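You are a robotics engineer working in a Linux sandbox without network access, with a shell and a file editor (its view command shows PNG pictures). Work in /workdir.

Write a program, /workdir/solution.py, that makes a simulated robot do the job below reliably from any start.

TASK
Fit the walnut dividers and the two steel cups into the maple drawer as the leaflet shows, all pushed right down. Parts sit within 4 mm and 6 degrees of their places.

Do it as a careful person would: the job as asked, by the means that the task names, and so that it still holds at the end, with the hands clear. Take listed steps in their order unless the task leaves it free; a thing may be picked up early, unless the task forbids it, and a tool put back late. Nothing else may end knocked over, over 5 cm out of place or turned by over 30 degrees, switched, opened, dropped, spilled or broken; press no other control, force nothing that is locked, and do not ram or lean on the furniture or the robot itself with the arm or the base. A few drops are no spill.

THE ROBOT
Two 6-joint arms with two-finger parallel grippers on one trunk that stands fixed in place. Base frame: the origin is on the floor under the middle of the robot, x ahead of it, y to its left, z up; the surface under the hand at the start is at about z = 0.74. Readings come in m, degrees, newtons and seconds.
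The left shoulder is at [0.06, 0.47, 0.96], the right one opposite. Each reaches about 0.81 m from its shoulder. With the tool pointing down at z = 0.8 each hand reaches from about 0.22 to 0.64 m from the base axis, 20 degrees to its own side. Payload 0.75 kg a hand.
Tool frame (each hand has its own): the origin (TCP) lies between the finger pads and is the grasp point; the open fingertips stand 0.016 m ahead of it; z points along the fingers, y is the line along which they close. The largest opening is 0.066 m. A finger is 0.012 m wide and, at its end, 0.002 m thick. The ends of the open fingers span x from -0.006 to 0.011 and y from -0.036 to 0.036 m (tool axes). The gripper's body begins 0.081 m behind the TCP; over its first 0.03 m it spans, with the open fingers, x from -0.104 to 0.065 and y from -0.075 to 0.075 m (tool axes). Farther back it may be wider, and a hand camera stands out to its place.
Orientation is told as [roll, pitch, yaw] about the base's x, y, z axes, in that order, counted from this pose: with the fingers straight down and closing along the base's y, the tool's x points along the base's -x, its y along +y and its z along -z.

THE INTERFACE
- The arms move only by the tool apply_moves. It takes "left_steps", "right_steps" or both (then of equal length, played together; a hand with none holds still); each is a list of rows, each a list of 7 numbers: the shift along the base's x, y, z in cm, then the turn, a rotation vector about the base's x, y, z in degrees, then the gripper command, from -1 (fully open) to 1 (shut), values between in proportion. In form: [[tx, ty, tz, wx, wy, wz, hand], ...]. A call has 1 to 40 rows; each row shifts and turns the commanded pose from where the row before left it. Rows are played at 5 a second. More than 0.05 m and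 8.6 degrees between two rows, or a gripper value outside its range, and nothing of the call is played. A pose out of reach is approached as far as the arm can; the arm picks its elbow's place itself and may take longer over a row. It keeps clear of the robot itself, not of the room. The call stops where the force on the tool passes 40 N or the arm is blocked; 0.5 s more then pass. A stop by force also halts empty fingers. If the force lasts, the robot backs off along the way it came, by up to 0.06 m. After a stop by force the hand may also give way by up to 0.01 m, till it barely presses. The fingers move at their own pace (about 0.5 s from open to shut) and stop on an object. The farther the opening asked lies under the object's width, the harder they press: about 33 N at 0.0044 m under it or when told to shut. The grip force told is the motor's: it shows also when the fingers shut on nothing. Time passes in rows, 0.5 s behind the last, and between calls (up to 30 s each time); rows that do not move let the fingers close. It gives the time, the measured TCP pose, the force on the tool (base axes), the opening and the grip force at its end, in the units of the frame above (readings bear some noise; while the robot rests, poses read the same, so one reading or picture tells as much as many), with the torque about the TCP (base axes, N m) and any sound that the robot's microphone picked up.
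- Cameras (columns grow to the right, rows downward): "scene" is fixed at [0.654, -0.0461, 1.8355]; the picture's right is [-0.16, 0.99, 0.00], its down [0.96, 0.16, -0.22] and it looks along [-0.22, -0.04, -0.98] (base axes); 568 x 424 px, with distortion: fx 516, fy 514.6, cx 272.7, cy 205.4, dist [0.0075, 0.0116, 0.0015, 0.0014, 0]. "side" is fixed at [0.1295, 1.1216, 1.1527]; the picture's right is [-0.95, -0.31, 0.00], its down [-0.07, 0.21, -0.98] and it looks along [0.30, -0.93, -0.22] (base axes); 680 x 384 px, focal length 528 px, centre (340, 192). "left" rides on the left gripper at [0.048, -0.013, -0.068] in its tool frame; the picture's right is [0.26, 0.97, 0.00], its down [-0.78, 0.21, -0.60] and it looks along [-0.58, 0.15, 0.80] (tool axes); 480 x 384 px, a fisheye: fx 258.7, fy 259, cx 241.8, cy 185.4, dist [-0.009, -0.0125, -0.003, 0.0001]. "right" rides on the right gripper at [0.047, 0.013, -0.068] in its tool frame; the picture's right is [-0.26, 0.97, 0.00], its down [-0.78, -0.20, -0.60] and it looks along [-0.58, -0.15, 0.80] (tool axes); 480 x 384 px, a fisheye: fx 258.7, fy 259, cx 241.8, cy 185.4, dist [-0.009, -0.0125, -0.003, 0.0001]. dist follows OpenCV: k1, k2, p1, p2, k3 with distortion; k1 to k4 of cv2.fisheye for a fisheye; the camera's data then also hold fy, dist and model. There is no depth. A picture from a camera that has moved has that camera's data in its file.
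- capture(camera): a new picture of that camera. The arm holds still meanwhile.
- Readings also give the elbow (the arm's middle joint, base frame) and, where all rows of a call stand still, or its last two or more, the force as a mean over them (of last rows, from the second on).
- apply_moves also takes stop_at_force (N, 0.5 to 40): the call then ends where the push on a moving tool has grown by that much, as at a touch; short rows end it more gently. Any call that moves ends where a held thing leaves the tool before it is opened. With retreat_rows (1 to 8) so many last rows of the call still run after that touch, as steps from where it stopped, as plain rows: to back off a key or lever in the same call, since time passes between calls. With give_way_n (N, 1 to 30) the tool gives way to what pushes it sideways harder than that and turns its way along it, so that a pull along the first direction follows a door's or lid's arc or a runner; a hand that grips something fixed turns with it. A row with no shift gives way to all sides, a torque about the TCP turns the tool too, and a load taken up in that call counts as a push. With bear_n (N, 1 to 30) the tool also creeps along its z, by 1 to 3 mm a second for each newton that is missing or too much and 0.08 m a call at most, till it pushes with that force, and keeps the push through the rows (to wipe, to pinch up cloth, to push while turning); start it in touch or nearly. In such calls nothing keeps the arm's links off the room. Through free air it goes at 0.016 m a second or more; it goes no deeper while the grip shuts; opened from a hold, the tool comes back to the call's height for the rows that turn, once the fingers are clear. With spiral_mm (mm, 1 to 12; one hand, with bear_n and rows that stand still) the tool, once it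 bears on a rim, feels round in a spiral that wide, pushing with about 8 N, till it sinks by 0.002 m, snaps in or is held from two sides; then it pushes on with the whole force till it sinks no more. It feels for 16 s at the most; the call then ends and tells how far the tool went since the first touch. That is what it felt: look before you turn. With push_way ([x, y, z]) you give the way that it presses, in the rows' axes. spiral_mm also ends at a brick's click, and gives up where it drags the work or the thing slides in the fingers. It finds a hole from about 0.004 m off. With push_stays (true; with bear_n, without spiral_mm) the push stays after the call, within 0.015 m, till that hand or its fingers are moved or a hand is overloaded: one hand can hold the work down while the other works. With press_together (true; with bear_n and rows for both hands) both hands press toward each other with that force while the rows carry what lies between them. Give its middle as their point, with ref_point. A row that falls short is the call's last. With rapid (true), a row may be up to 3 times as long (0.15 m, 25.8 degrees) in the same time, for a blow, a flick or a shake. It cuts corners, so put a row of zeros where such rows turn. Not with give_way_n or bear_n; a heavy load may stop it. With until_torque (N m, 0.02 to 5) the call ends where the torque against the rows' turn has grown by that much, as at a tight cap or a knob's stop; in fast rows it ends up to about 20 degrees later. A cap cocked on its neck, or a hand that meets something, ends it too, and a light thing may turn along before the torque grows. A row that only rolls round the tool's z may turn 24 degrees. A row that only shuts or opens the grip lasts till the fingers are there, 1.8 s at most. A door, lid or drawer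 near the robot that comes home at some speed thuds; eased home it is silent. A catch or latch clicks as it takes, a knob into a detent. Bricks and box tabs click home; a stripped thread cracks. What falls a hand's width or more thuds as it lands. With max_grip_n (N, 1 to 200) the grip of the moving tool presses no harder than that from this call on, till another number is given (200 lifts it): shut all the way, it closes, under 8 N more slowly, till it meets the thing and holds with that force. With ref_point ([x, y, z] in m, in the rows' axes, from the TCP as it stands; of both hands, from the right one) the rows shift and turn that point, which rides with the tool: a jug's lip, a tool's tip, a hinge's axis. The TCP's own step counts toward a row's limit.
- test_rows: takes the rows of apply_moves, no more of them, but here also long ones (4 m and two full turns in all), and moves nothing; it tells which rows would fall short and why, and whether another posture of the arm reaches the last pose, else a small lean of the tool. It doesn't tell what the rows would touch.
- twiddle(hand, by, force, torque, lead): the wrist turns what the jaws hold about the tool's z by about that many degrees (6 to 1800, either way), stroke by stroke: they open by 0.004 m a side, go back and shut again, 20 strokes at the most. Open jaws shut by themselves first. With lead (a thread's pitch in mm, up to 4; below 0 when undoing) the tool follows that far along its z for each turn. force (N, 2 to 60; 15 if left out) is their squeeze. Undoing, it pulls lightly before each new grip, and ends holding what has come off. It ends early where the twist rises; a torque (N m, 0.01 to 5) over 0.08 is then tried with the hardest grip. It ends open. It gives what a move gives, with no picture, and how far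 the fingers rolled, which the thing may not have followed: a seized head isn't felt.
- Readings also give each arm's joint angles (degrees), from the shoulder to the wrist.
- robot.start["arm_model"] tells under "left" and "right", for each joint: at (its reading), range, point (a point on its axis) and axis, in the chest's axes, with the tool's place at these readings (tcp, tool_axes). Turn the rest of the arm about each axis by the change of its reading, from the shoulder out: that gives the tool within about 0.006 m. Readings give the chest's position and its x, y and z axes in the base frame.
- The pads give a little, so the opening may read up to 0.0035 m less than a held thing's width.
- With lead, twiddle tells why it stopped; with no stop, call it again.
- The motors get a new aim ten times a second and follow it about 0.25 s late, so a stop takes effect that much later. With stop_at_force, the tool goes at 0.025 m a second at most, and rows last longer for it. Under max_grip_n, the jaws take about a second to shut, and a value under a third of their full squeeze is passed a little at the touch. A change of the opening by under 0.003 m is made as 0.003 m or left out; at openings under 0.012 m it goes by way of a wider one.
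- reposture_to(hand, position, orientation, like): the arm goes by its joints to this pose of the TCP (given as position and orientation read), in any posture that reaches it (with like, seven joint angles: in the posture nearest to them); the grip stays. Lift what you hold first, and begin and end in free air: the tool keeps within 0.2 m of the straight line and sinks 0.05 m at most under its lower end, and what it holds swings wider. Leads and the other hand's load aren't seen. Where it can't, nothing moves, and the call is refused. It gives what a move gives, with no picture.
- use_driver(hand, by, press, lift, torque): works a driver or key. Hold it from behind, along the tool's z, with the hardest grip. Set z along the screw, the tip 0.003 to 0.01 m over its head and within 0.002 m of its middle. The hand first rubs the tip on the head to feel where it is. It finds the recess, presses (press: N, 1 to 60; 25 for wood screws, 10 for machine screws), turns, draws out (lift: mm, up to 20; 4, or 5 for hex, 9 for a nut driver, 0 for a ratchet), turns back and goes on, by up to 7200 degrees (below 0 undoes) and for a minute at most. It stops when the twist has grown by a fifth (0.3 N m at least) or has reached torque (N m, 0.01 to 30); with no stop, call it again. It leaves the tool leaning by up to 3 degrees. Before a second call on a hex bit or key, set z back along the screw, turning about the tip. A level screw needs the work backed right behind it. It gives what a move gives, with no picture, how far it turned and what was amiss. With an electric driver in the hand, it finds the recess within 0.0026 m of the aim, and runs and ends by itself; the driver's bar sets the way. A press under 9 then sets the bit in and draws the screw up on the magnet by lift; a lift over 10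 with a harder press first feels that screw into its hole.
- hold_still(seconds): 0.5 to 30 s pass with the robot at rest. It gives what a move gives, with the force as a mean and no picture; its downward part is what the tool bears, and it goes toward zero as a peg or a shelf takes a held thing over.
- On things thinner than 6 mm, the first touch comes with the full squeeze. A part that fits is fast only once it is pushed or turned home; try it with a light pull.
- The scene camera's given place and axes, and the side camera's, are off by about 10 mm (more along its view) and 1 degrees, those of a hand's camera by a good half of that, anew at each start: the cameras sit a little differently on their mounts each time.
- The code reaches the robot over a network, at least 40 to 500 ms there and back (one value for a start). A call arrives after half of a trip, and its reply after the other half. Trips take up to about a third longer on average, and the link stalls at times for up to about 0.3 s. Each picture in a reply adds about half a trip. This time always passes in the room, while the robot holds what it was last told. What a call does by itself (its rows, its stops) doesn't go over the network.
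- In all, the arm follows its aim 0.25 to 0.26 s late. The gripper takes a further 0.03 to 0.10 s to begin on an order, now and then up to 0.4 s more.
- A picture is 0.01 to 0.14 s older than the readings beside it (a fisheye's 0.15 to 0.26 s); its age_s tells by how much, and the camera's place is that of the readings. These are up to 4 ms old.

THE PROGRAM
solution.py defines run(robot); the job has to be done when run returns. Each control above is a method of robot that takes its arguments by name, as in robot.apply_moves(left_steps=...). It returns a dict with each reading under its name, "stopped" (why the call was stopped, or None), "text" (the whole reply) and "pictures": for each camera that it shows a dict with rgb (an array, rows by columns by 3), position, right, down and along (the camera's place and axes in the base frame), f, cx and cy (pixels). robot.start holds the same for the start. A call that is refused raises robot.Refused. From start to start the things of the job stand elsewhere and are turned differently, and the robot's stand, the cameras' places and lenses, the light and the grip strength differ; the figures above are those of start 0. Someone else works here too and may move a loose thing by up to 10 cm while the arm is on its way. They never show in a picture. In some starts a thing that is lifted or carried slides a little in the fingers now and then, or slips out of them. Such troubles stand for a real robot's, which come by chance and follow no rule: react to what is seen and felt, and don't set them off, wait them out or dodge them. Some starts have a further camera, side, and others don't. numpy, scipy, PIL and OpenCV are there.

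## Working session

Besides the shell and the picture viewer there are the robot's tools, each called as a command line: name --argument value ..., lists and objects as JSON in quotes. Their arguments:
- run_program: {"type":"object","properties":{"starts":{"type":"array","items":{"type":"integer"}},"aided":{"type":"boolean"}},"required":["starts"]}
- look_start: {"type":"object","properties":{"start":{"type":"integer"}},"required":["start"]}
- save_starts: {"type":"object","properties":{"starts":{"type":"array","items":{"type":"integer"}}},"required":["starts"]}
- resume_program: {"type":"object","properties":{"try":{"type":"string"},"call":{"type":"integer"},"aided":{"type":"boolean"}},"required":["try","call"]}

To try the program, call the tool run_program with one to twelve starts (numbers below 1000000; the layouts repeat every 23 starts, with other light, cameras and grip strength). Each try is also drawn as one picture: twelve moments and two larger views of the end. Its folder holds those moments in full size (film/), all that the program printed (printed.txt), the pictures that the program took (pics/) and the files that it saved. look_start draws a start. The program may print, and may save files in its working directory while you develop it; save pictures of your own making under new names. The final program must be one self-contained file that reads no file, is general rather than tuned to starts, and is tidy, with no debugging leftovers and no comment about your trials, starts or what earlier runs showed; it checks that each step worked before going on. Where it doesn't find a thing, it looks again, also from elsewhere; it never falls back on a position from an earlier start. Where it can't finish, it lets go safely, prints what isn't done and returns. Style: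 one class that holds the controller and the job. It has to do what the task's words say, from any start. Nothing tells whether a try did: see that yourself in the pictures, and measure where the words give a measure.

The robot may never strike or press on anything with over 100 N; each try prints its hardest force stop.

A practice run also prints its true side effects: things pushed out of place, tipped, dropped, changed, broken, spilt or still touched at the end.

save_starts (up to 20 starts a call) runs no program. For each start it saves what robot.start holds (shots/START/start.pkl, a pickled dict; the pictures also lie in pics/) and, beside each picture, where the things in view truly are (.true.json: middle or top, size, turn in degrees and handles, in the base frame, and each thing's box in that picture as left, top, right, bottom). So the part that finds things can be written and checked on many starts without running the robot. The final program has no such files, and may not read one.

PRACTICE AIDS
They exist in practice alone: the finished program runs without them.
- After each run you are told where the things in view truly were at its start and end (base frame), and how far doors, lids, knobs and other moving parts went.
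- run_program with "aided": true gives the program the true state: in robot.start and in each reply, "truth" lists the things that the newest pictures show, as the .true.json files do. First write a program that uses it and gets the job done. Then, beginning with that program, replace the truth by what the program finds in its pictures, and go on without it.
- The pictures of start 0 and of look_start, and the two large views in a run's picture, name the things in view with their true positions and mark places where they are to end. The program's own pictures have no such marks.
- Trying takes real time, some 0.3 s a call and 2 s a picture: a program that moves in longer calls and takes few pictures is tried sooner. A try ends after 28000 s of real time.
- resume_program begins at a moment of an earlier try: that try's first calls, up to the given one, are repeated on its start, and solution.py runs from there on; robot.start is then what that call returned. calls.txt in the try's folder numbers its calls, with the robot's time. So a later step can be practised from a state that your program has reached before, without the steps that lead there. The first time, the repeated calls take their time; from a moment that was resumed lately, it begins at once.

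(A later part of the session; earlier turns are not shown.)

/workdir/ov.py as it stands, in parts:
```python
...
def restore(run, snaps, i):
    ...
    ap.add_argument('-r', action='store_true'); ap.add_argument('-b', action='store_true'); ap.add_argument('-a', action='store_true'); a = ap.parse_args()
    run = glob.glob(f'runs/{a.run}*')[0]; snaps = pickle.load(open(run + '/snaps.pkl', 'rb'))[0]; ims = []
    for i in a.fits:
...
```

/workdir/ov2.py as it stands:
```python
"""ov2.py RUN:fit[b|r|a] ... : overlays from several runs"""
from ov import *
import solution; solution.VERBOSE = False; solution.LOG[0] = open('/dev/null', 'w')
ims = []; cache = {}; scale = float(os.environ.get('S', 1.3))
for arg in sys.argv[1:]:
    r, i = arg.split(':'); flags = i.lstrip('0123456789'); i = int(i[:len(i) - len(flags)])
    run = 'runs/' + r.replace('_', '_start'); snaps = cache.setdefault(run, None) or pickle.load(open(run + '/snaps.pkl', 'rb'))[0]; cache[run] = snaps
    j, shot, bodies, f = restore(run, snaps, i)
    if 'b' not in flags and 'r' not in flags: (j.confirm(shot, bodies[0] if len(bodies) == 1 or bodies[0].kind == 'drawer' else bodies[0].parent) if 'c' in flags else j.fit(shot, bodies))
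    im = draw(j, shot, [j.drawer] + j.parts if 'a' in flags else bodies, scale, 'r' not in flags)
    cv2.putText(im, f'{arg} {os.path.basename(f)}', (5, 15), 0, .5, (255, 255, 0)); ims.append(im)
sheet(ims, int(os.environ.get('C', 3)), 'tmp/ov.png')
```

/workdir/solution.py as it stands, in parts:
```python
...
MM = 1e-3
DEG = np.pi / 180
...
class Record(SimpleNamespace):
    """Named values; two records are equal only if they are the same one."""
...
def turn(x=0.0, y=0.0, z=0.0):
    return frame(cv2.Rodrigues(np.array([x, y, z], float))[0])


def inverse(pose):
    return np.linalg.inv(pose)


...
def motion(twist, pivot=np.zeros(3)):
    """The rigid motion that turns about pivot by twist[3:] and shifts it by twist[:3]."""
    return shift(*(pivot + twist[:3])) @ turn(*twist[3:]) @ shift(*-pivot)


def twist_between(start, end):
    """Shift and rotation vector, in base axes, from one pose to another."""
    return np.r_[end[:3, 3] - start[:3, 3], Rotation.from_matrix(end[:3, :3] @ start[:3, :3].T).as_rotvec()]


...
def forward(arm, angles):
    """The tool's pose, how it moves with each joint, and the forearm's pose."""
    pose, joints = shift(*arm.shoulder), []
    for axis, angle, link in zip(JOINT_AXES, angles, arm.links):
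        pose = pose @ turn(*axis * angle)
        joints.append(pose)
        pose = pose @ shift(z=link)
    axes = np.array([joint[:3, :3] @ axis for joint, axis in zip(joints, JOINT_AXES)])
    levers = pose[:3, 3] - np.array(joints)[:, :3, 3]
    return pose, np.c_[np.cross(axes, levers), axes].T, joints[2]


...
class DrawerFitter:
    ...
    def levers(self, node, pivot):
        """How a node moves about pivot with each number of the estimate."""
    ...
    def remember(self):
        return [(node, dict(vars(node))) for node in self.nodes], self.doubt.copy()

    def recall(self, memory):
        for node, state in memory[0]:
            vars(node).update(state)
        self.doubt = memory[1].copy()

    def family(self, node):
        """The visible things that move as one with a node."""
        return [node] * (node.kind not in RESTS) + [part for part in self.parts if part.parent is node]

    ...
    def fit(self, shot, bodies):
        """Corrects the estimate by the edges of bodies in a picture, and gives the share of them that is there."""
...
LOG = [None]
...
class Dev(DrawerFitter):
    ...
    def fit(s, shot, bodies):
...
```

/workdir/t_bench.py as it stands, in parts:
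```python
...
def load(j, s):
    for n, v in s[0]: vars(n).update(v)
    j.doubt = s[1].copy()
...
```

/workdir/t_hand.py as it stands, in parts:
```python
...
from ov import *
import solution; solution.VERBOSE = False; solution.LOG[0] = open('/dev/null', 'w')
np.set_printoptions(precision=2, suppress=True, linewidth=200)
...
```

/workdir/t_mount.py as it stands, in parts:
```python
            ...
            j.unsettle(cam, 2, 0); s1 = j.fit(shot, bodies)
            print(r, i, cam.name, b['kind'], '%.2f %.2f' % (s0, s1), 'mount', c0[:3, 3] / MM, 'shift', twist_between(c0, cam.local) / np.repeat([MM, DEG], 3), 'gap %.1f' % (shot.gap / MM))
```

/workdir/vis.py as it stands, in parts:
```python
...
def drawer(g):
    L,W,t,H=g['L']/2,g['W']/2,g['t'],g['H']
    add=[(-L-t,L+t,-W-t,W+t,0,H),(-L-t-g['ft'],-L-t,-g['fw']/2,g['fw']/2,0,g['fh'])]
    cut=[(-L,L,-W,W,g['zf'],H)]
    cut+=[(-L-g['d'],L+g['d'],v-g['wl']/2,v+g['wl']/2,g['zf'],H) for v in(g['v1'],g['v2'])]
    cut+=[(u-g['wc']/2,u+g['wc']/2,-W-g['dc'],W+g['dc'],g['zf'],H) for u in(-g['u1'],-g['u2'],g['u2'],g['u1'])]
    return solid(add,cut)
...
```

```bash
cd /workdir && grep -n "\[113 " -B22 runs/019_start236/log.txt | cut -c1-140; grep -n "\[386 " -B8 runs/019_start236/log.txt | cut -c1-140;  grep -n "\[521 " -B26 -A32 runs/019_start245/log.txt | cut -c1-160; grep -n "\[502 .*seated" -B12 runs/019_start245/log.txt | cut -c1-140
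```

```text
121-    fit#95 right cross 0.96 [ 0.   0.  -0.2 -0.  -0.3 -0. ]
122-[104 226s] PLAN cross held cost 0.1 right at=-21,-0 w=7 lean=-15 cam=-1 lift 0 [-91.6   0. ]
123-    fit#96 left drawer+long 0.27 [-0.4  7.1 -6.   0.9  0.2  0.3]
124-    fit#97 left drawer+long 0.27 [-0.5  7.4 -6.   0.9  0.2  0.2]
125-    REFUSED left drawer
126-    fit#98 right drawer+long 0.98 [ 1.3  0.7  0.8  0.1 -0.2 -0.2]
127-    fit#99 left cross 0.36 [-1.5  3.8 -9.3  0.8 -0.2  0. ]
128-    fit#100 left cross 0.34 [ 2.2  3.5 -9.6  0.6 -0.3  0.2]
129-    fit#101 left cross 0.32 [ -5.1   0.4 -10.9   0.2  -0.2  -0.1]
130-    fit#102 left cross 0.61 [31.7  9.6 -7.3  2.1 -0.4  0.6]
131-    REFUSED left cross
132-    fit#103 right cross 0.91 [ 0.1 -0.  -0.1 -0.   0.3 -0. ]
133-    fit#104 left drawer+long 0.21 [-0.8  1.3 -1.1  0.2  0.1 -0.1]
134-    fit#105 left drawer+long 0.22 [-1.5 -1.4 -1.1  0.1  0.2  1.1]
135-    REFUSED left drawer
136-    fit#106 right drawer+long 0.97 [-0.   0.2  0.1  0.   0.  -0. ]
137-    fit#107 left cross 0.44 [ 0.4  5.8 -9.7  0.9 -0.2  0.2]
138-    fit#108 left cross 0.43 [  4.    5.2 -10.3   0.7  -0.3   0.4]
139-    fit#109 left cross 0.30 [  3.9   2.6 -11.9   0.4  -0.2   0.2]
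140-    fit#110 left cross 0.27 [  3.9   1.4 -12.6   0.2  -0.2  -0. ]
141-    REFUSED left cross
142-    fit#111 right cross 0.90 [ 0.4  0.   0.  -0.   0.2 -0. ]
143:[113 260s] hover   cross [-0.3  1.7 76.4] [-0.4  0.7 77.7] F [0.1 0.2 0.5] inhand [-0.4  0.   0.3  0.1 -0.7  0. ]
576-    fit#466 left cup 0.64 [ 0.3  0.2  0.3 -0.  -0.   0.1]
577-    fit#467 left cup 0.64 [-0.7 -1.4  0.5 -0.  -0.  -2.7]
578-    fit#468 left cup 0.34 [-0.2 -0.1 -0.2  0.   0.  -0.1]
579-    fit#469 left cup 0.52 [-2.3 -1.9 -0.1  0.   0.  -2.4]
580-    REFUSED left cup
581-    fit#470 left cup 0.53 [-0.3 -0.7 -2.4 -3.2  0.2 -0.2]
582-    fit#471 left cup 0.64 [-0.4 -2.1 -3.1 -2.1  0.1 -0.3]
583-    fit#472 left cup 0.75 [-0.3 11.5 -5.6  0.3  0.6 -0.1]
584:[386 861s] PLAN cup held cost 2.2 left at=-26,1 w=1 lean=-35 cam=+1 lift 5 [-123.3  -83.4]
744-    fit#606 left short 0.00 [-0.  0.  0.  0. -0.  0.]
745-    REFUSED left short
746-[502 1250s] seated  short [-0.  -0.1 -0.3] [-0.  -0.  -0.3] F [ 1.2 -1.2 -1.7] inhand 
747-[502 1250s] PLAN cup pick cost 1.1 left at=0,26 w=1 lean=-0 cam=+1 lift 5 [-123.3  -83.4]
748-    fit#607 left cup 0.75 [-0.5 -5.6 -0.6 -0.1  0.   3.3]
749-    fit#608 left cup 0.71 [-0.6 -6.1 -0.9  0.   0.1  4.4]
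750-    fit#609 left cup 0.83 [ 0.5  0.5 -0.  -0.1 -0.   0.5]
751-    fit#610 left cup 0.81 [ 0.4 -0.   0.6 -0.1 -0.1  0.1]
752-    fit#611 left cup 0.88 [ 0.1  0.4 -0.1  0.   0.3 -0.1]
753-[512 1277s] PLAN cup held cost 0.9 left at=-0,27 w=1 lean=-0 cam=+1 lift 5 [-123.3  -83.4]
754-    fit#612 right drawer+long 0.94 [-2.6  1.4  0.2  0.2  0.3 -0.3]
755-    fit#613 left drawer+long 0.85 [-0.3  4.1  0.2  0.3 -0.1  0.2]
756-    fit#614 right cup 0.54 [ 0.2 -1.8  3.8 -2.9  0.1  0. ]
757-    fit#615 right cup 0.64 [ 0.3 -0.2  5.   0.6 -0.   0.1]
758-    fit#616 right cup 0.63 [ 0.5 -0.2  4.9  0.6 -0.   0.4]
759-    fit#617 right cup 0.60 [ 1.1 -1.6  3.8 -2.5  0.1  0.4]
760-    fit#618 left cup 0.37 [ 0.3 -0.2 -0.1  0.4  0.1  0.1]
761-    REFUSED left cup
762-    fit#619 right drawer+long 0.95 [-0.5 -0.1 -0.3 -0.   0.1 -0. ]
763-    fit#620 left drawer+long 0.83 [ 0.3  0.3  0.5 -0.  -0.1  0. ]
764-    fit#621 right cup 0.52 [ 0.1 -1.2  0.6 -0.  -0.   0. ]
765-    fit#622 right cup 0.65 [-0.1 -3.3  1.1  1.1 -0.  -0.1]
766-    fit#623 right cup 0.71 [ 0.3 -3.1  1.2  2.   0.3 -0.5]
767-    fit#624 right cup 0.73 [ 1.1 -2.5  0.5  2.2  0.9 -1. ]
768-    fit#625 left cup 0.28 [ 0.2  0.1 -0.1  0.  -0.  -0.1]
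769-    REFUSED left cup
770:[521 1310s] hover   cup [ 1.1  1.5 80.8] [ 1.   1.3 79.4] F [0.1 0.5 0. ] inhand [ 5.  -0.2 -5.7  0.3  1.4  0.1]
771-    fit#626 right drawer+long 0.93 [-0.1  0.3  0.1  0.   0.   0. ]
772-    fit#627 left drawer+long 0.84 [-0.1 -0.2 -0.4  0.  -0.  -0. ]
773-    fit#628 right cup 0.60 [ 0.1  0.3 -0.2 -0.9 -0.1 -0. ]
774-    fit#629 right cup 0.59 [ 0.2  0.4 -0.2 -1.1 -0.1 -0. ]
775-    fit#630 right cup 0.58 [ 0.3  0.3 -0.2 -1.3 -0.2 -0.1]
776-    fit#631 right cup 0.61 [ 0.2  0.1 -0.2 -1.4 -0.3 -0.3]
777-    fit#632 left cup 0.45 [ 0.2  0.7 -0.1 -0.7 -0.  -0.1]
778-    REFUSED left cup
779-[524 1314s] hover   cup [-0.3 -0.2 68.4] [-0.3 -0.3 68.7] F [ 3.4 -2.8 -1.5] inhand [ 4.8 -0.3 -5.4  0.4  2.3  0.1]
780-    fit#633 right drawer+long 0.90 [-0.1 -0.3 -0.3 -0.   0.  -0. ]
781-    fit#634 left drawer+long 0.84 [ 0.5  0.7  0.1  0.  -0.1  0. ]
782-    fit#635 right cup 0.26 [ 0.   0.3  0.5 -0.4  0.   0. ]
783-    fit#636 right cup 0.53 [ 0.2  1.5  0.8  7.8 -0.2  0.2]
784-    fit#637 right cup 0.54 [ 0.4  1.7  0.9  9.  -0.   0.4]
785-    fit#638 right cup 0.59 [0.8 2.  0.6 8.3 0.3 0.1]
786-    REFUSED right cup
787-    fit#639 left cup 0.57 [ 0.2 -0.8 -0.9  2.1  0.1  0.3]
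788-    fit#640 left cup 0.86 [ 0.2  5.2 -0.5 10.5 -0.6  0.4]
789-[527 1324s] wiggle0 cup [-5.   1.5 65.9] [-5.8  1.5 56.9] F [ 1.7 -4.8  9.9] inhand [-0.5 -0.2 -4.8  0.6 -8.2 -0.1]
790-    fit#641 right drawer+long 0.93 [-0.  -0.5 -0.  -0.   0.  -0.1]
791-    fit#642 left drawer+long 0.85 [ 0.5 -1.6 -0.1 -0.1 -0.1 -0. ]
792-    fit#643 right cup 0.56 [ 0.  -0.1  0.  -0.2  0.  -0. ]
793-    fit#644 right cup 0.55 [ 0.  -0.1 -0.  -0.3  0.1  0. ]
794-    fit#645 right cup 0.62 [ 0.   0.2 -0.2  0.2  0.3 -0. ]
795-    fit#646 right cup 0.63 [0.2 0.  0.  0.  1.2 0.7]
796-    fit#647 left cup 0.63 [-0.1 -0.2  0.2  0.9 -0.1  0. ]
797-[530 1335s] wiggle1 cup [ 0.8 -1.4 54.9] [ 0.8 -1.5 54.3] F [ 3.3 -2.8 -2.4] inhand [-0.2 -0.1 -5.   0.6 -8.9 -0.1]
798-    fit#648 right drawer+long 0.93 [ 0.   0.5  0.2  0.  -0.   0.1]
799-    fit#649 left drawer+long 0.87 [ 0.3  0.2  0.1  0.  -0.   0.1]
800-    fit#650 right cup 0.76 [ 0.   0.2  0.3 -0.6  0.   0. ]
801-    fit#651 right cup 0.74 [ 0.   0.2  0.5 -0.5  0.   0. ]
802-    fit#652 right cup 0.76 [ 0.   0.2  0.5 -0.4 -0.   0.2]
734-[498 1245s] down    short [-1.  -0.2 -0.2] [-1.  -0.3 -0.4] F [ 0.4 -0.9  4.1] inhand [-0.1 -0.2 -0.5 -0.1 -0.8  0.1]
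735-    fit#598 right drawer+long 0.90 [-0.   0.1  0.1  0.  -0.  -0. ]
736-    fit#599 left drawer+long 0.92 [-1.2 -0.2 -0.6  0.1  0.1 -0.1]
737-    fit#600 right short 0.61 [ 0.   0.   0.   0.  -0.1  0. ]
738-    fit#601 right short 0.61 [ 0.   0.   0.   0.  -0.3  0. ]
739-    fit#602 right short 0.56 [-0.  -0.   0.1  0.1 -0.5  0. ]
740-    fit#603 right short 0.56 [-0.  -0.   0.1  0.2 -0.4  0. ]
741-    REFUSED right short
742-    fit#604 left short 0.00 [-0.  0.  0.  0. -0.  0.]
743-    fit#605 left short 0.00 [-0.  0.  0.  0. -0.  0.]
744-    fit#606 left short 0.00 [-0.  0.  0.  0. -0.  0.]
745-    REFUSED left short
746:[502 1250s] seated  short [-0.  -0.1 -0.3] [-0.  -0.  -0.3] F [ 1.2 -1.2 -1.7] inhand 
```

```bash
cd /workdir && export OMP_NUM_THREADS=1 OPENBLAS_NUM_THREADS=1; grep -n "left drawer" runs/019_start236/log.txt | head -24 | cut -c1-120; S=1.3 C=3 python ov2.py 019_236:96b 019_236:96 019_236:104b 019_236:466 019_236:468b 019_236:470b
```

```text
12:    fit#6 left drawer 0.98 [-16.5 -12.2  19.6  -3.9   1.9   4.6]
13:    fit#7 left drawer 0.97 [ 1.   5.2 -2.1  0.3  0.3 -0. ]
25:    fit#17 left drawer 0.49 [-1.2  5.3 -3.4  0.7  0.1  0.4]
26:    fit#18 left drawer 0.52 [ 0.6  2.4 -4.9  0.8  0.2 -0. ]
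27:    REFUSED left drawer
31:    fit#22 left drawer 0.91 [ 0.  -1.4 -0.2 -0.5 -0.6  0. ]
36:    fit#26 left drawer 0.92 [ 0.2  0.4  0.1  0.  -0.2 -0. ]
41:    fit#30 left drawer 0.97 [ 0.2 -0.2  0.3 -0.  -0.1 -0.1]
46:    fit#34 left drawer 0.95 [ 0.   0.  -0.1  0.  -0.  -0.1]
51:    fit#38 left drawer 0.95 [-0.  0.  0.  0. -0. -0.]
56:    fit#42 left drawer 0.95 [ 0. -0. -0. -0. -0. -0.]
61:    fit#46 left drawer+long 0.96 [-0.  -0.3 -0.  -0.  -0.  -0. ]
75:    fit#57 left drawer+long 0.89 [-0.1  0.3 -0.3  0.   0.   0. ]
79:    fit#61 left drawer+long 0.94 [-0. -0. -0. -0.  0. -0.]
84:    fit#65 left drawer+long 0.95 [-0.1 -0.  -0.1 -0.   0.  -0. ]
89:    fit#69 left drawer+long 0.95 [-0.1 -0.3  0.  -0.   0.  -0.1]
94:    fit#73 left drawer+long 0.96 [ 0.  -0.1  0.  -0.  -0.  -0. ]
99:    fit#77 left drawer+long 0.96 [ 0.   0.4 -0.1  0.  -0.   0. ]
104:    fit#81 left drawer+long 0.97 [ 0.1  0.1 -0.  -0.   0.   0. ]
109:    fit#85 left drawer+long 0.96 [ 0.1 -0.   0.  -0.  -0.   0. ]
123:    fit#96 left drawer+long 0.27 [-0.4  7.1 -6.   0.9  0.2  0.3]
124:    fit#97 left drawer+long 0.27 [-0.5  7.4 -6.   0.9  0.2  0.2]
125:    REFUSED left drawer
133:    fit#104 left drawer+long 0.21 [-0.8  1.3 -1.1  0.2  0.1 -0.1]
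```

View /workdir/tmp/ov.png

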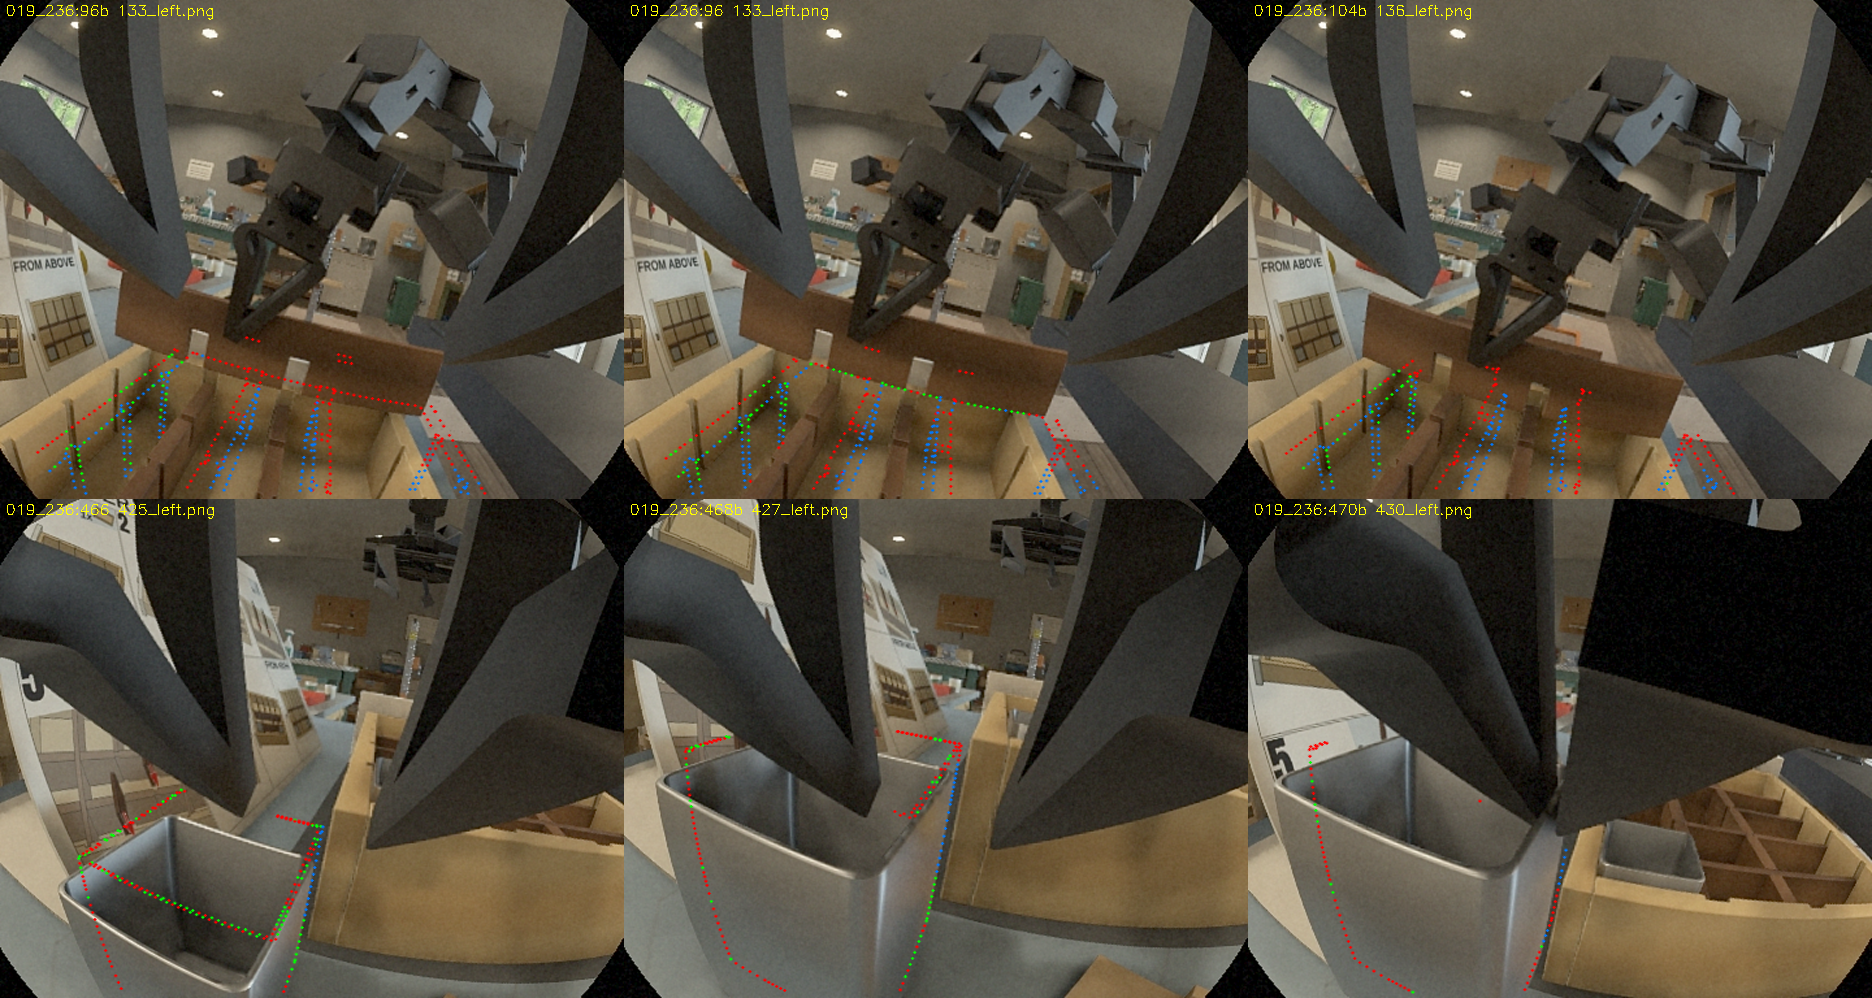

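```bash
cd /workdir && export OMP_NUM_THREADS=1 OPENBLAS_NUM_THREADS=1; cat > t_arm.py <<'E'
from ov import *
import solution; solution.VERBOSE = False; solution.LOG[0] = open('/dev/null', 'w')
np.set_printoptions(precision=1, suppress=True, linewidth=200)
run = 'runs/' + sys.argv[1].replace('_', '_start'); snaps = pickle.load(open(run + '/snaps.pkl', 'rb'))[0]
which = int(sys.argv[2]); last = None
for i, s in enumerate(snaps):
    sn = pickle.loads(s); n = sn['nodes']; cam = n[sn['cam']]
    if cam['parent'] != which: continue
    a = n[which]['angles']
    if last is not None and np.abs(a - last).max() < 12 * DEG: continue
    last = a
    j, shot, bodies, f = restore(run, snaps, i); arm = shot.camera.parent; e0 = arm.errors.copy(); sd = np.sqrt(np.diag(j.doubt)[arm.slot]); p0 = shot.camera.pose
    m = j.remember(); s0 = j.fit(shot, j.family(j.drawer)); j.recall(m)
    j.doubt[arm.slot, arm.slot] += np.eye(6) * (1.5 * DEG) ** 2
    s1 = j.fit(shot, j.family(j.drawer))
    print(i, bodies[0].kind.ljust(6), 'q', np.round(a / DEG).astype(int), 'e', e0 / DEG, 'sd', sd / DEG, '%.2f %.2f' % (s0, s1), 'e1', arm.errors / DEG, twist_between(p0, shot.camera.pose) / np.repeat([MM, DEG], 3))
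E
python t_arm.py 019_236 0
```

```text
6 drawer q [-53  17  84   0  80 -53] e [ 0. -0.  0.  0.  0.  0.] sd [1.5 1.5 2.  2.  2.  2. ] 0.98 0.98 e1 [-0.5  2.2  0.4  3.8 -0.7  2.8] [  6.5   2.9 -18.1   3.9  -1.9  -4.2]
7 drawer q [-50  30  76  -4  73 -24] e [-0.6  1.9  0.8  3.7 -0.8  2.5] sd [0.9 0.9 1.2 0.6 0.7 1.3] 0.97 0.97 e1 [-1.2  1.9  0.5  3.8 -0.9  1.8] [-2.7 -4.3  1.1 -0.2 -0.3  0.1]
17 drawer q [ -83   27   94   57   63 -117] e [-1.9  1.6  0.9  3.  -0.8  1. ] sd [0.5 0.6 0.8 0.5 0.6 0.8] 0.50 0.92 e1 [ 0.4  1.7 -0.8  3.5 -0.   2.8] [18.3 -1.3  7.5  0.4 -1.   1.5]
96 drawer q [-28  33  88 -65  56  98] e [ 0.5  1.1 -0.2  3.3 -0.6  3. ] sd [0.4 0.4 0.5 0.5 0.4 0.7] 0.29 0.93 e1 [-3.2  0.3  0.6  3.  -0.9  1.5] [-21.6 -21.1   2.7   0.    1.1  -2.2]
172 drawer q [-47  41  48   6  78 -70] e [-0.4  0.8 -0.3  2.4 -0.3  3.1] sd [0.4 0.5 0.5 0.4 0.5 0.8] 0.94 0.95 e1 [-0.7  0.5  1.7  2.4 -0.9  2.3] [-4.4  0.9 -7.6  0.5  0.8  0.4]
180 drawer q [-50  29  90   7  55 119] e [-0.6  1.3  0.2  2.2 -0.1  2.7] sd [0.2 0.3 0.5 0.3 0.3 0.6] 0.58 0.94 e1 [-2.1  0.4  2.5  4.9 -0.7 -0.2] [-11.    2.7  -2.8   1.7  -1.5  -0.1]
205 drawer q [-50  35  94  11  42 113] e [-1.   1.4  0.9  3.5 -0.2  2.6] sd [0.1 0.2 0.3 0.2 0.2 0.5] 0.95 0.96 e1 [-1.1  1.4  1.1  3.9 -0.6  2.2] [-0.5  0.4 -0.6 -0.1 -0.2  0. ]
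223 medium q [-17  31  91  -4  55  13] e [-1.1  1.5  0.6  3.4 -0.   2.8] sd [0.2 0.2 0.3 0.2 0.2 0.6] 0.10 0.90 e1 [-1.4  1.3  0.4  3.  -0.2  2.6] [ 0.7 -3.6  2.1 -0.5 -0.4  0. ]
233 drawer q [-51  40  69  -5  71 122] e [-1.   1.6  0.3  3.3 -0.   2.7] sd [0.3 0.3 0.4 0.3 0.3 0.6] 0.92 0.92 e1 [-1.5  1.   1.2  3.2 -0.1  2.7] [-5.2 -0.2  0.6  0.1  0.2 -0.4]
256 drawer q [-51  47  74  -5  58 122] e [-1.4  1.4  0.5  3.   0.3  2.8] sd [0.1 0.2 0.3 0.2 0.2 0.5] 0.86 0.92 e1 [-1.6  1.5  0.4  3.3  0.   2.4] [-0.2 -1.  -0.5  0.  -0.3  0. ]
267 medium q [-24  29  95  -4  54   6] e [-1.4  1.5  0.3  3.   0.4  2.8] sd [0.2 0.3 0.3 0.2 0.2 0.5] 0.96 0.98 e1 [-1.7  1.9 -0.2  3.3 -0.1  2.2] [ 2.6 -2.7 -0.9 -0.1 -0.6  0.3]
277 drawer q [-57  49  52  -1  75 -64] e [-1.3  1.6  0.2  3.   0.4  2.8] sd [0.3 0.3 0.4 0.3 0.3 0.5] 0.90 0.90 e1 [-0.9  2.  -0.8  3.   0.3  3.1] [ 5.3 -1.2  1.1 -0.6 -0.4  0.1]
301 drawer q [-56  56  59  -3  62 -63] e [-1.   1.8 -0.4  3.  -0.1  3.1] sd [0.1 0.2 0.3 0.1 0.2 0.5] 0.89 0.90 e1 [-1.   2.1 -1.1  3.1  0.5  2.8] [ 0.6 -1.2  0.2  0.3  0.1  0.2]
311 short  q [-10  12 120  -3  47  20] e [-1.   1.8 -0.4  3.   0.1  3. ] sd [0.3 0.3 0.4 0.3 0.3 0.5] 0.88 0.88 e1 [-1.1  1.8 -0.2  3.3  0.4  3.2] [-1.7  0.3 -0.3  0.3  0.4 -0.5]
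315 short  q [ -9  23 121  -5  34  22] e [-1.   2.  -0.1  3.1  0.1  3.1] sd [0.2 0.3 0.4 0.2 0.3 0.5] 0.81 0.81 e1 [-1.1  2.1 -0.3  3.  -0.   3.1] [ 1.3 -0.8  0.1 -0.1 -0.2 -0. ]
317 short  q [ -9  12 118  -4  49  21] e [-1.   2.2 -0.3  3.   0.1  3.1] sd [0.2 0.2 0.3 0.3 0.3 0.5] 0.00 0.00 e1 [-1.   2.2 -0.3  3.   0.1  3.1] [0. 0. 0. 0. 0. 0.]
320 drawer q [-45  50  52  -4  75 129] e [-1.   2.2 -0.3  3.   0.1  3.2] sd [0.3 0.3 0.4 0.3 0.4 0.5] 0.88 0.88 e1 [-1.3  1.   0.9  3.1 -0.1  2.8] [-4.6  0.4  4.9 -0.1 -0.2 -0. ]
353 short  q [-23  23 108   0  70   5] e [-1.2  1.5 -0.   3.1  0.4  3.1] sd [0.2 0.3 0.4 0.2 0.3 0.4] 0.88 0.88 e1 [-1.2  1.5  0.   3.4  0.4  3. ] [-0.   1.2 -0.1  0.3 -0.  -0. ]
358 drawer q [-48  64  27  15  74 122] e [-1.2  1.9  0.1  3.1  0.4  3. ] sd [0.3 0.3 0.4 0.3 0.4 0.5] 0.87 0.87 e1 [-0.9  2.6 -2.3  3.   1.4  3.5] [ 4.1 -0.2  5.9 -0.4 -0.5  0.1]
392 drawer q [-48  69  36  15  61 118] e [-0.8  1.5 -0.3  3.   0.2  3.3] sd [0.1 0.2 0.4 0.1 0.2 0.4] 0.96 0.96 e1 [-0.8  1.8 -0.8  2.9  0.8  3.4] [ 0.3 -0.2  0.1  0.1  0.2  0.1]
405 cup    q [ -8  51  51  -3  76 -85] e [-0.9  1.5 -0.4  3.   0.5  3.2] sd [0.2 0.3 0.4 0.2 0.3 0.4] 0.00 0.00 e1 [-0.9  1.5 -0.4  3.   0.5  3.2] [0. 0. 0. 0. 0. 0.]
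412 drawer q [-34  50  47  -3  82 139] e [-1.   1.3 -0.4  3.   0.5  3.2] sd [0.2 0.3 0.4 0.2 0.3 0.4] 0.95 0.94 e1 [-1.3  0.6  1.4  3.3 -0.2  2.8] [-4.7  0.1 -2.7  0.4  0.1  0. ]
447 drawer q [-34  54  55  -4  69 139] e [-1.2  1.1  0.3  3.2  0.5  3.1] sd [0.1 0.2 0.4 0.1 0.2 0.3] 0.86 0.86 e1 [-1.2  1.   0.6  3.4  0.2  3. ] [-0.2  0.2 -0.2  0.1 -0.2 -0. ]
464 cup    q [ -5  44  74 -46  64 102] e [-1.2  1.2  0.3  3.2  0.5  3.2] sd [0.2 0.3 0.4 0.2 0.2 0.4] 0.50 0.94 e1 [-2.1  1.  -0.4  2.9  0.2  2.2] [ 1.6 -8.2  4.7 -0.3 -0.4  0.2]
474 drawer q [-44  67  21 -29  65  44] e [-1.1  1.2  0.2  3.2  0.5  3.2] sd [0.3 0.3 0.4 0.3 0.3 0.4] 0.46 0.91 e1 [-1.7  1.3 -0.3  3.2 -0.5  2.6] [-2.4 -6.4  3.  -1.  -0.6  0.3]
```

```bash
cd /workdir && export OMP_NUM_THREADS=1 OPENBLAS_NUM_THREADS=1; cat > t_id1.py <<'E'
"""independent camera-to-drawer measurements with their information"""
from ov import *
import solution; solution.VERBOSE = False; solution.LOG[0] = open('/dev/null', 'w')
out = {}
for r in sys.argv[2:]:
    run = 'runs/' + r.replace('_', '_start'); snaps = pickle.load(open(run + '/snaps.pkl', 'rb'))[0]; last = {0: None, 2: None}; rows = []
    for i, s in enumerate(snaps):
        sn = pickle.loads(s); n = sn['nodes']; cam = n[sn['cam']]; w = cam['parent']
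        if w is None: continue
        a = n[w]['angles']
        if last[w] is not None and np.abs(a - last[w]).max() < 12 * DEG: continue
        last[w] = a
        j, shot, bodies, f = restore(run, snaps, i); arm = shot.camera.parent
        j.doubt[arm.slot, arm.slot] += np.eye(6) * (1.5 * DEG) ** 2
        s1 = j.fit(shot, j.family(j.drawer))
        if s1 < .85: continue
        p = shot.camera.pose[:3, 3]; L = j.levers(shot.camera, p) - j.levers(j.drawer, p)
        rows.append(dict(i=i, arm=w, q=a, rel=inverse(j.drawer.pose) @ shot.camera.pose, cov=L @ j.doubt @ L.T, drawer=j.drawer.pose, mount=shot.camera.local, e=arm.errors, held=arm.held and arm.held.kind, shoulder=arm.shoulder, links=arm.links))
    out[r] = rows; print(r, len(rows), flush=True)
pickle.dump(out, open(sys.argv[1], 'wb'))
E
(python t_id1.py tmp/id_a.pkl 019_230 019_233 019_236 019_237 019_241 > tmp/a.txt 2>&1 & python t_id1.py tmp/id_b.pkl 019_242 019_244 019_246 017_209 016_78 > tmp/b.txt 2>&1; wait); cat tmp/a.txt tmp/b.txt
cat > t_id2.py <<'E'
from solution import *
import pickle
from scipy.optimize import least_squares
np.set_printoptions(precision=1, suppress=True, linewidth=220)
D = {**pickle.load(open('tmp/id_a.pkl', 'rb')), **pickle.load(open('tmp/id_b.pkl', 'rb'))}
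def model(r, p, use):
    arm = Record(shoulder=r['shoulder'], links=r['links'].copy()); q = r['q']
    pose, lev, _ = forward(arm, q); leverage = np.cross(lev[3:].T, 0.1 * pose[:3, 2])[:, 2] - lev[2]
    e = p[0:6] * 2.5 * DEG
    if 'sag' in use: e = e + p[12:18] * leverage / np.array([1, .5, .4, .1, .1, 1]) * 1.5 * DEG
    if 'gain' in use: e = e + p[18:24] * (q - np.radians([-45 if r['arm'] == 0 else 45, 40, 70, 0, 65, 0])) * .02
    if 'link' in use: arm.links[[1, 2, 4]] += p[24:27] * 10 * MM; arm.shoulder = arm.shoulder + p[27:30] * 5 * MM
    pose = forward(arm, q + e)[0]
    if 'tcp' in use: pose = pose @ turn(*p[30:33] * 3 * DEG)
    if 'world' in use: pose = motion(np.r_[0, 0, 0, p[33:36] * 3 * DEG], pose[:3, 3]) @ pose
    return pose @ r['mount'] @ motion(p[6:12] * np.repeat([.7 * MM, .3 * DEG], 3))
for use in ([], ['sag'], ['gain'], ['link'], ['tcp'], ['world']):
    tot = []
    for name, rows in D.items():
        W = [np.linalg.inv(np.linalg.cholesky(r['cov'] + np.diag(np.repeat([1.5 * MM, .2 * DEG], 3)) ** 2)) for r in rows]
        def res(x, raw=False):
            dr = rows[-1]['drawer'] @ motion(np.array([x[0] * 8 * MM, x[1] * 8 * MM, 0, 0, 0, x[2] * DEG]))
            t = [twist_between(dr @ r['rel'], model(r, x[3 + 18 * r['arm']:], use)) for r in rows]
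            return np.array(t) if raw else np.r_[np.concatenate([w @ a for w, a in zip(W, t)]), x]
        x = np.zeros(75)
        for _ in range(2):
            r0 = res(x); J = np.array([(res(x + 1e-3 * e) - r0) / 1e-3 for e in np.eye(75)]).T; x = x - np.linalg.lstsq(J, r0, rcond=None)[0]
        t = res(x, True); tot.append((res(x) ** 2).sum() / len(rows) / 6)
        sl = {'sag': slice(12, 18), 'gain': slice(18, 24), 'link': slice(24, 30), 'tcp': slice(30, 33), 'world': slice(33, 36)}[use[0]] if use else slice(0, 6)
        print(use, name, '%.2f' % tot[-1], 'rms mm %.1f deg %.2f' % (np.sqrt((t[:, :3] ** 2).sum(1).mean()) / MM, np.sqrt((t[:, 3:] ** 2).sum(1).mean()) / DEG), x[3:][sl], x[39:][sl], flush=True)
    print('MEAN', use, np.mean(tot))
E
timeout 500 python t_id2.py
```

```text
019_230 45
019_233 40
019_236 40
019_237 39
019_241 45
019_242 46
019_244 40
019_246 38
017_209 48
016_78 45
[] 019_230 0.34 rms mm 1.1 deg 0.35 [-0.3  0.  -0.1  0.4  0.   0.1] [-0.2  0.  -0.1  0.3  0.7  0.9]
[] 019_233 1.23 rms mm 2.8 deg 0.48 [ 0.   0.  -0.2  0.4  1.1  0. ] [-0.4 -0.2  0.2  1.5  0.1  1. ]
[] 019_236 1.33 rms mm 3.1 deg 0.48 [-0.5  0.3  0.2  1.3  0.3  0.9] [ 0.3  0.   0.  -0.5  0.5 -0.1]
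[] 019_237 0.51 rms mm 1.7 deg 0.45 [ 0.2 -0.1  0.1 -0.   0.3 -0.2] [ 0.2  0.1  0.1 -0.1 -0.8  0.5]
[] 019_241 0.30 rms mm 1.5 deg 0.28 [ 0.   0.1  0.   0.3 -0.6 -0.4] [-0.3 -0.   0.1  1.  -0.7  0.5]
[] 019_242 0.31 rms mm 1.3 deg 0.30 [-0.  -0.   0.1  1.   0.1 -0.1] [-0.  -0.1 -0.   0.9 -0.9  1. ]
[] 019_244 0.17 rms mm 0.9 deg 0.24 [ 0.  -0.1  0.  -0.2 -0.1  0.4] [-0.   0.1 -0.1 -0.2  0.3 -0.1]
[] 019_246 0.48 rms mm 1.5 deg 0.40 [-0.3  0.2  0.   2.2  1.4 -2.1] [ 0.3  0.1 -0.1  0.3 -0.2 -0. ]
[] 017_209 0.32 rms mm 1.3 deg 0.30 [-0.5 -0.   0.2  1.2  0.1 -1. ] [-0.3  0.  -0.1  0.5  1.1 -2. ]
[] 016_78 0.46 rms mm 1.6 deg 0.33 [-0.8  0.2 -0.2  2.  -0.7  0.7] [-0.3  0.1 -0.1  0.4  0.3 -2.8]
MEAN [] 0.5460922977442226
['sag'] 019_230 0.34 rms mm 1.1 deg 0.35 [-0.  -0.   0.  -0.  -0.2  0. ] [ 0.  0. -0.  0. -0.  0.]
['sag'] 019_233 1.01 rms mm 2.5 deg 0.45 [ 0.  -0.3  2.1  0.1 -0.  -0. ] [ 0.   0.  -0.1 -0.2 -0.1 -0. ]
['sag'] 019_236 1.25 rms mm 3.1 deg 0.47 [-0.  -0.3 -0.2 -0.3 -0.4 -0. ] [-0.   0.  -0.4 -0.   0.1  0. ]
['sag'] 019_237 0.45 rms mm 1.7 deg 0.43 [ 0.   0.  -0.   0.1  0.3  0. ] [ 0.  -0.1  0.9 -0.3  0.   0. ]
['sag'] 019_241 0.27 rms mm 1.5 deg 0.28 [-0.  -0.3  0.  -0.1 -0.2 -0. ] [-0.  0. -0. -0. -0.  0.]
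['sag'] 019_242 0.29 rms mm 1.3 deg 0.28 [ 0.  -0.   0.  -0.1 -0.1 -0. ] [ 0.   0.1 -0.6 -0.   0.1  0. ]
['sag'] 019_244 0.17 rms mm 0.9 deg 0.23 [-0.  -0.  -0.1 -0.  -0.1 -0. ] [-0.   0.1 -0.4 -0.1  0.   0. ]
['sag'] 019_246 0.46 rms mm 1.4 deg 0.39 [0.  0.  0.3 0.1 0.1 0. ] [-0.   0.1 -0.2 -0.1  0.   0. ]
['sag'] 017_209 0.26 rms mm 1.2 deg 0.28 [-0.   0.1 -0.1 -0.2 -0.3  0. ] [-0.   0.1 -0.1 -0.3 -0.1 -0. ]
['sag'] 016_78 0.44 rms mm 1.5 deg 0.32 [-0.   0.1 -0.2  0.  -0.2  0. ] [-0.   0.2 -0.5 -0.2  0.1  0. ]
MEAN ['sag'] 0.4955482513485581
['gain'] 019_230 0.34 rms mm 1.0 deg 0.35 [ 0.1 -0.  -0.1 -0.   0.   0. ] [ 0.   0.1  0.1 -0.   0.  -0. ]
['gain'] 019_233 1.04 rms mm 2.5 deg 0.45 [-0.2 -0.5 -0.6 -0.1 -0.6 -0.1] [ 0.2  0.1  0.1  0.1  0.1 -0.1]
['gain'] 019_236 1.15 rms mm 3.1 deg 0.46 [-0.4 -0.3  0.1  0.4 -0.1  0.1] [ 0.   0.1  0.1  0.1 -0.   0. ]
['gain'] 019_237 0.46 rms mm 1.7 deg 0.42 [-0.1  0.1  0.  -0.1  0.1 -0. ] [ 0.1 -0.2 -0.1  0.1  0.1 -0.1]
['gain'] 019_241 0.26 rms mm 1.5 deg 0.26 [-0.1 -0.2  0.1  0.1  0.3 -0. ] [ 0.1  0.  -0.   0.  -0.  -0. ]
['gain'] 019_242 0.26 rms mm 1.3 deg 0.27 [0.2 0.1 0.1 0.1 0.  0.1] [0.  0.3 0.3 0.  0.  0. ]
['gain'] 019_244 0.16 rms mm 0.9 deg 0.24 [0.1 0.1 0.1 0.  0.1 0. ] [ 0.   0.1  0.1  0.  -0.1 -0. ]
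['gain'] 019_246 0.44 rms mm 1.4 deg 0.39 [ 0.  -0.  -0.1 -0.1  0.3  0. ] [-0.   0.2  0.2  0.1 -0.1 -0. ]
['gain'] 017_209 0.26 rms mm 1.3 deg 0.26 [ 0.1  0.2  0.2  0.1  0.  -0.1] [-0.   0.1  0.1  0.2  0.2  0. ]
['gain'] 016_78 0.42 rms mm 1.5 deg 0.31 [ 0.1  0.1  0.1 -0.   0.  -0. ] [ 0.1  0.3  0.3  0.1 -0.4 -0. ]
MEAN ['gain'] 0.4787623860840674
['link'] 019_230 0.34 rms mm 1.0 deg 0.35 [ 0.   0.   0.1 -0.1  0.1  0.1] [ 0.1  0.   0.1  0.  -0.1  0.1]
['link'] 019_233 1.07 rms mm 2.5 deg 0.46 [ 0.1 -0.4 -0.1  0.2  0.1 -1. ] [ 0.   0.1 -0.1 -0.  -0.3  0. ]
['link'] 019_236 0.81 rms mm 2.5 deg 0.47 [-0.1  0.1  1.3  0.2 -0.2  1.6] [ 0.   0.1  0.  -0.1  0.2  0.1]
['link'] 019_237 0.48 rms mm 1.7 deg 0.44 [ 0.  -0.1 -0.1 -0.1 -0.1  0. ] [ 0.1 -0.1 -0.1  0.   0.1  0.1]
['link'] 019_241 0.25 rms mm 1.3 deg 0.28 [ 0.   0.1  0.4 -0.   0.1  0.5] [-0.   0.   0.1  0.  -0.1  0.3]
['link'] 019_242 0.29 rms mm 1.2 deg 0.29 [ 0.1  0.1  0.1 -0.1  0.2  0. ] [ 0.1  0.1 -0.1 -0.  -0.2 -0.3]
['link'] 019_244 0.16 rms mm 0.9 deg 0.24 [ 0.1  0.1  0.1 -0.   0.2  0. ] [ 0.1  0.   0.  -0.  -0.2 -0.2]
['link'] 019_246 0.43 rms mm 1.5 deg 0.39 [-0.1  0.  -0.1  0.  -0.3  0.2] [ 0.1  0.  -0.1 -0.1  0.2 -0.2]
['link'] 017_209 0.27 rms mm 1.3 deg 0.27 [ 0.1  0.   0.1 -0.2 -0.1  0.2] [ 0.1  0.  -0.   0.1  0.1 -0. ]
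['link'] 016_78 0.37 rms mm 1.4 deg 0.30 [ 0.2 -0.   0.  -0.2 -0.3  0.1] [0.1 0.1 0.  0.  0.2 0. ]
MEAN ['link'] 0.4481472479696335
['tcp'] 019_230 0.34 rms mm 1.1 deg 0.35 [ 0.  -0.   0.1] [ 0.1 -0.   0.4]
['tcp'] 019_233 1.22 rms mm 2.8 deg 0.48 [ 0.  -0.1  0. ] [-0.1 -0.   0.5]
['tcp'] 019_236 1.33 rms mm 3.1 deg 0.48 [-0.1 -0.   0.5] [ 0.1 -0.  -0. ]
['tcp'] 019_237 0.50 rms mm 1.7 deg 0.45 [ 0.  -0.  -0.1] [0.  0.  0.2]
['tcp'] 019_241 0.30 rms mm 1.5 deg 0.28 [-0.  -0.  -0.2] [ 0.  -0.   0.2]
['tcp'] 019_242 0.31 rms mm 1.3 deg 0.30 [ 0. -0. -0.] [-0.   0.   0.5]
['tcp'] 019_244 0.17 rms mm 0.9 deg 0.24 [ 0.  -0.   0.2] [-0.  -0.1 -0. ]
['tcp'] 019_246 0.46 rms mm 1.5 deg 0.40 [ 0.1  0.  -1.1] [-0.  0. -0.]
['tcp'] 017_209 0.31 rms mm 1.3 deg 0.30 [-0.   0.  -0.5] [ 0. -0. -1.]
['tcp'] 016_78 0.44 rms mm 1.6 deg 0.33 [0.  0.  0.4] [ 0.  -0.  -1.4]
MEAN ['tcp'] 0.5383312248456422
['world'] 019_230 0.34 rms mm 1.1 deg 0.34 [-0.  0.  0.] [-0. -0.  0.]
['world'] 019_233 1.13 rms mm 2.6 deg 0.48 [-0.1  0.1 -0. ] [ 0.  -0.   0.1]
['world'] 019_236 1.24 rms mm 3.2 deg 0.47 [ 0.  -0.2 -0. ] [ 0.   0.2 -0.2]
['world'] 019_237 0.46 rms mm 1.7 deg 0.42 [0. 0. 0.] [-0.1 -0.2  0.1]
['world'] 019_241 0.28 rms mm 1.5 deg 0.27 [ 0.  -0.1 -0. ] [-0.  0.  0.]
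['world'] 019_242 0.28 rms mm 1.3 deg 0.29 [-0.   0.1  0.1] [0.1 0.  0. ]
['world'] 019_244 0.16 rms mm 0.9 deg 0.23 [-0.   0.1  0. ] [-0. -0.  0.]
['world'] 019_246 0.39 rms mm 1.5 deg 0.37 [ 0.2 -0.   0. ] [-0. -0. -0.]
['world'] 017_209 0.25 rms mm 1.1 deg 0.25 [ 0.1 -0.1  0.1] [ 0.  -0.1 -0.1]
['world'] 016_78 0.36 rms mm 1.4 deg 0.29 [ 0.1 -0.   0. ] [-0.  -0.  -0.1]
MEAN ['world'] 0.48902325164454546
```

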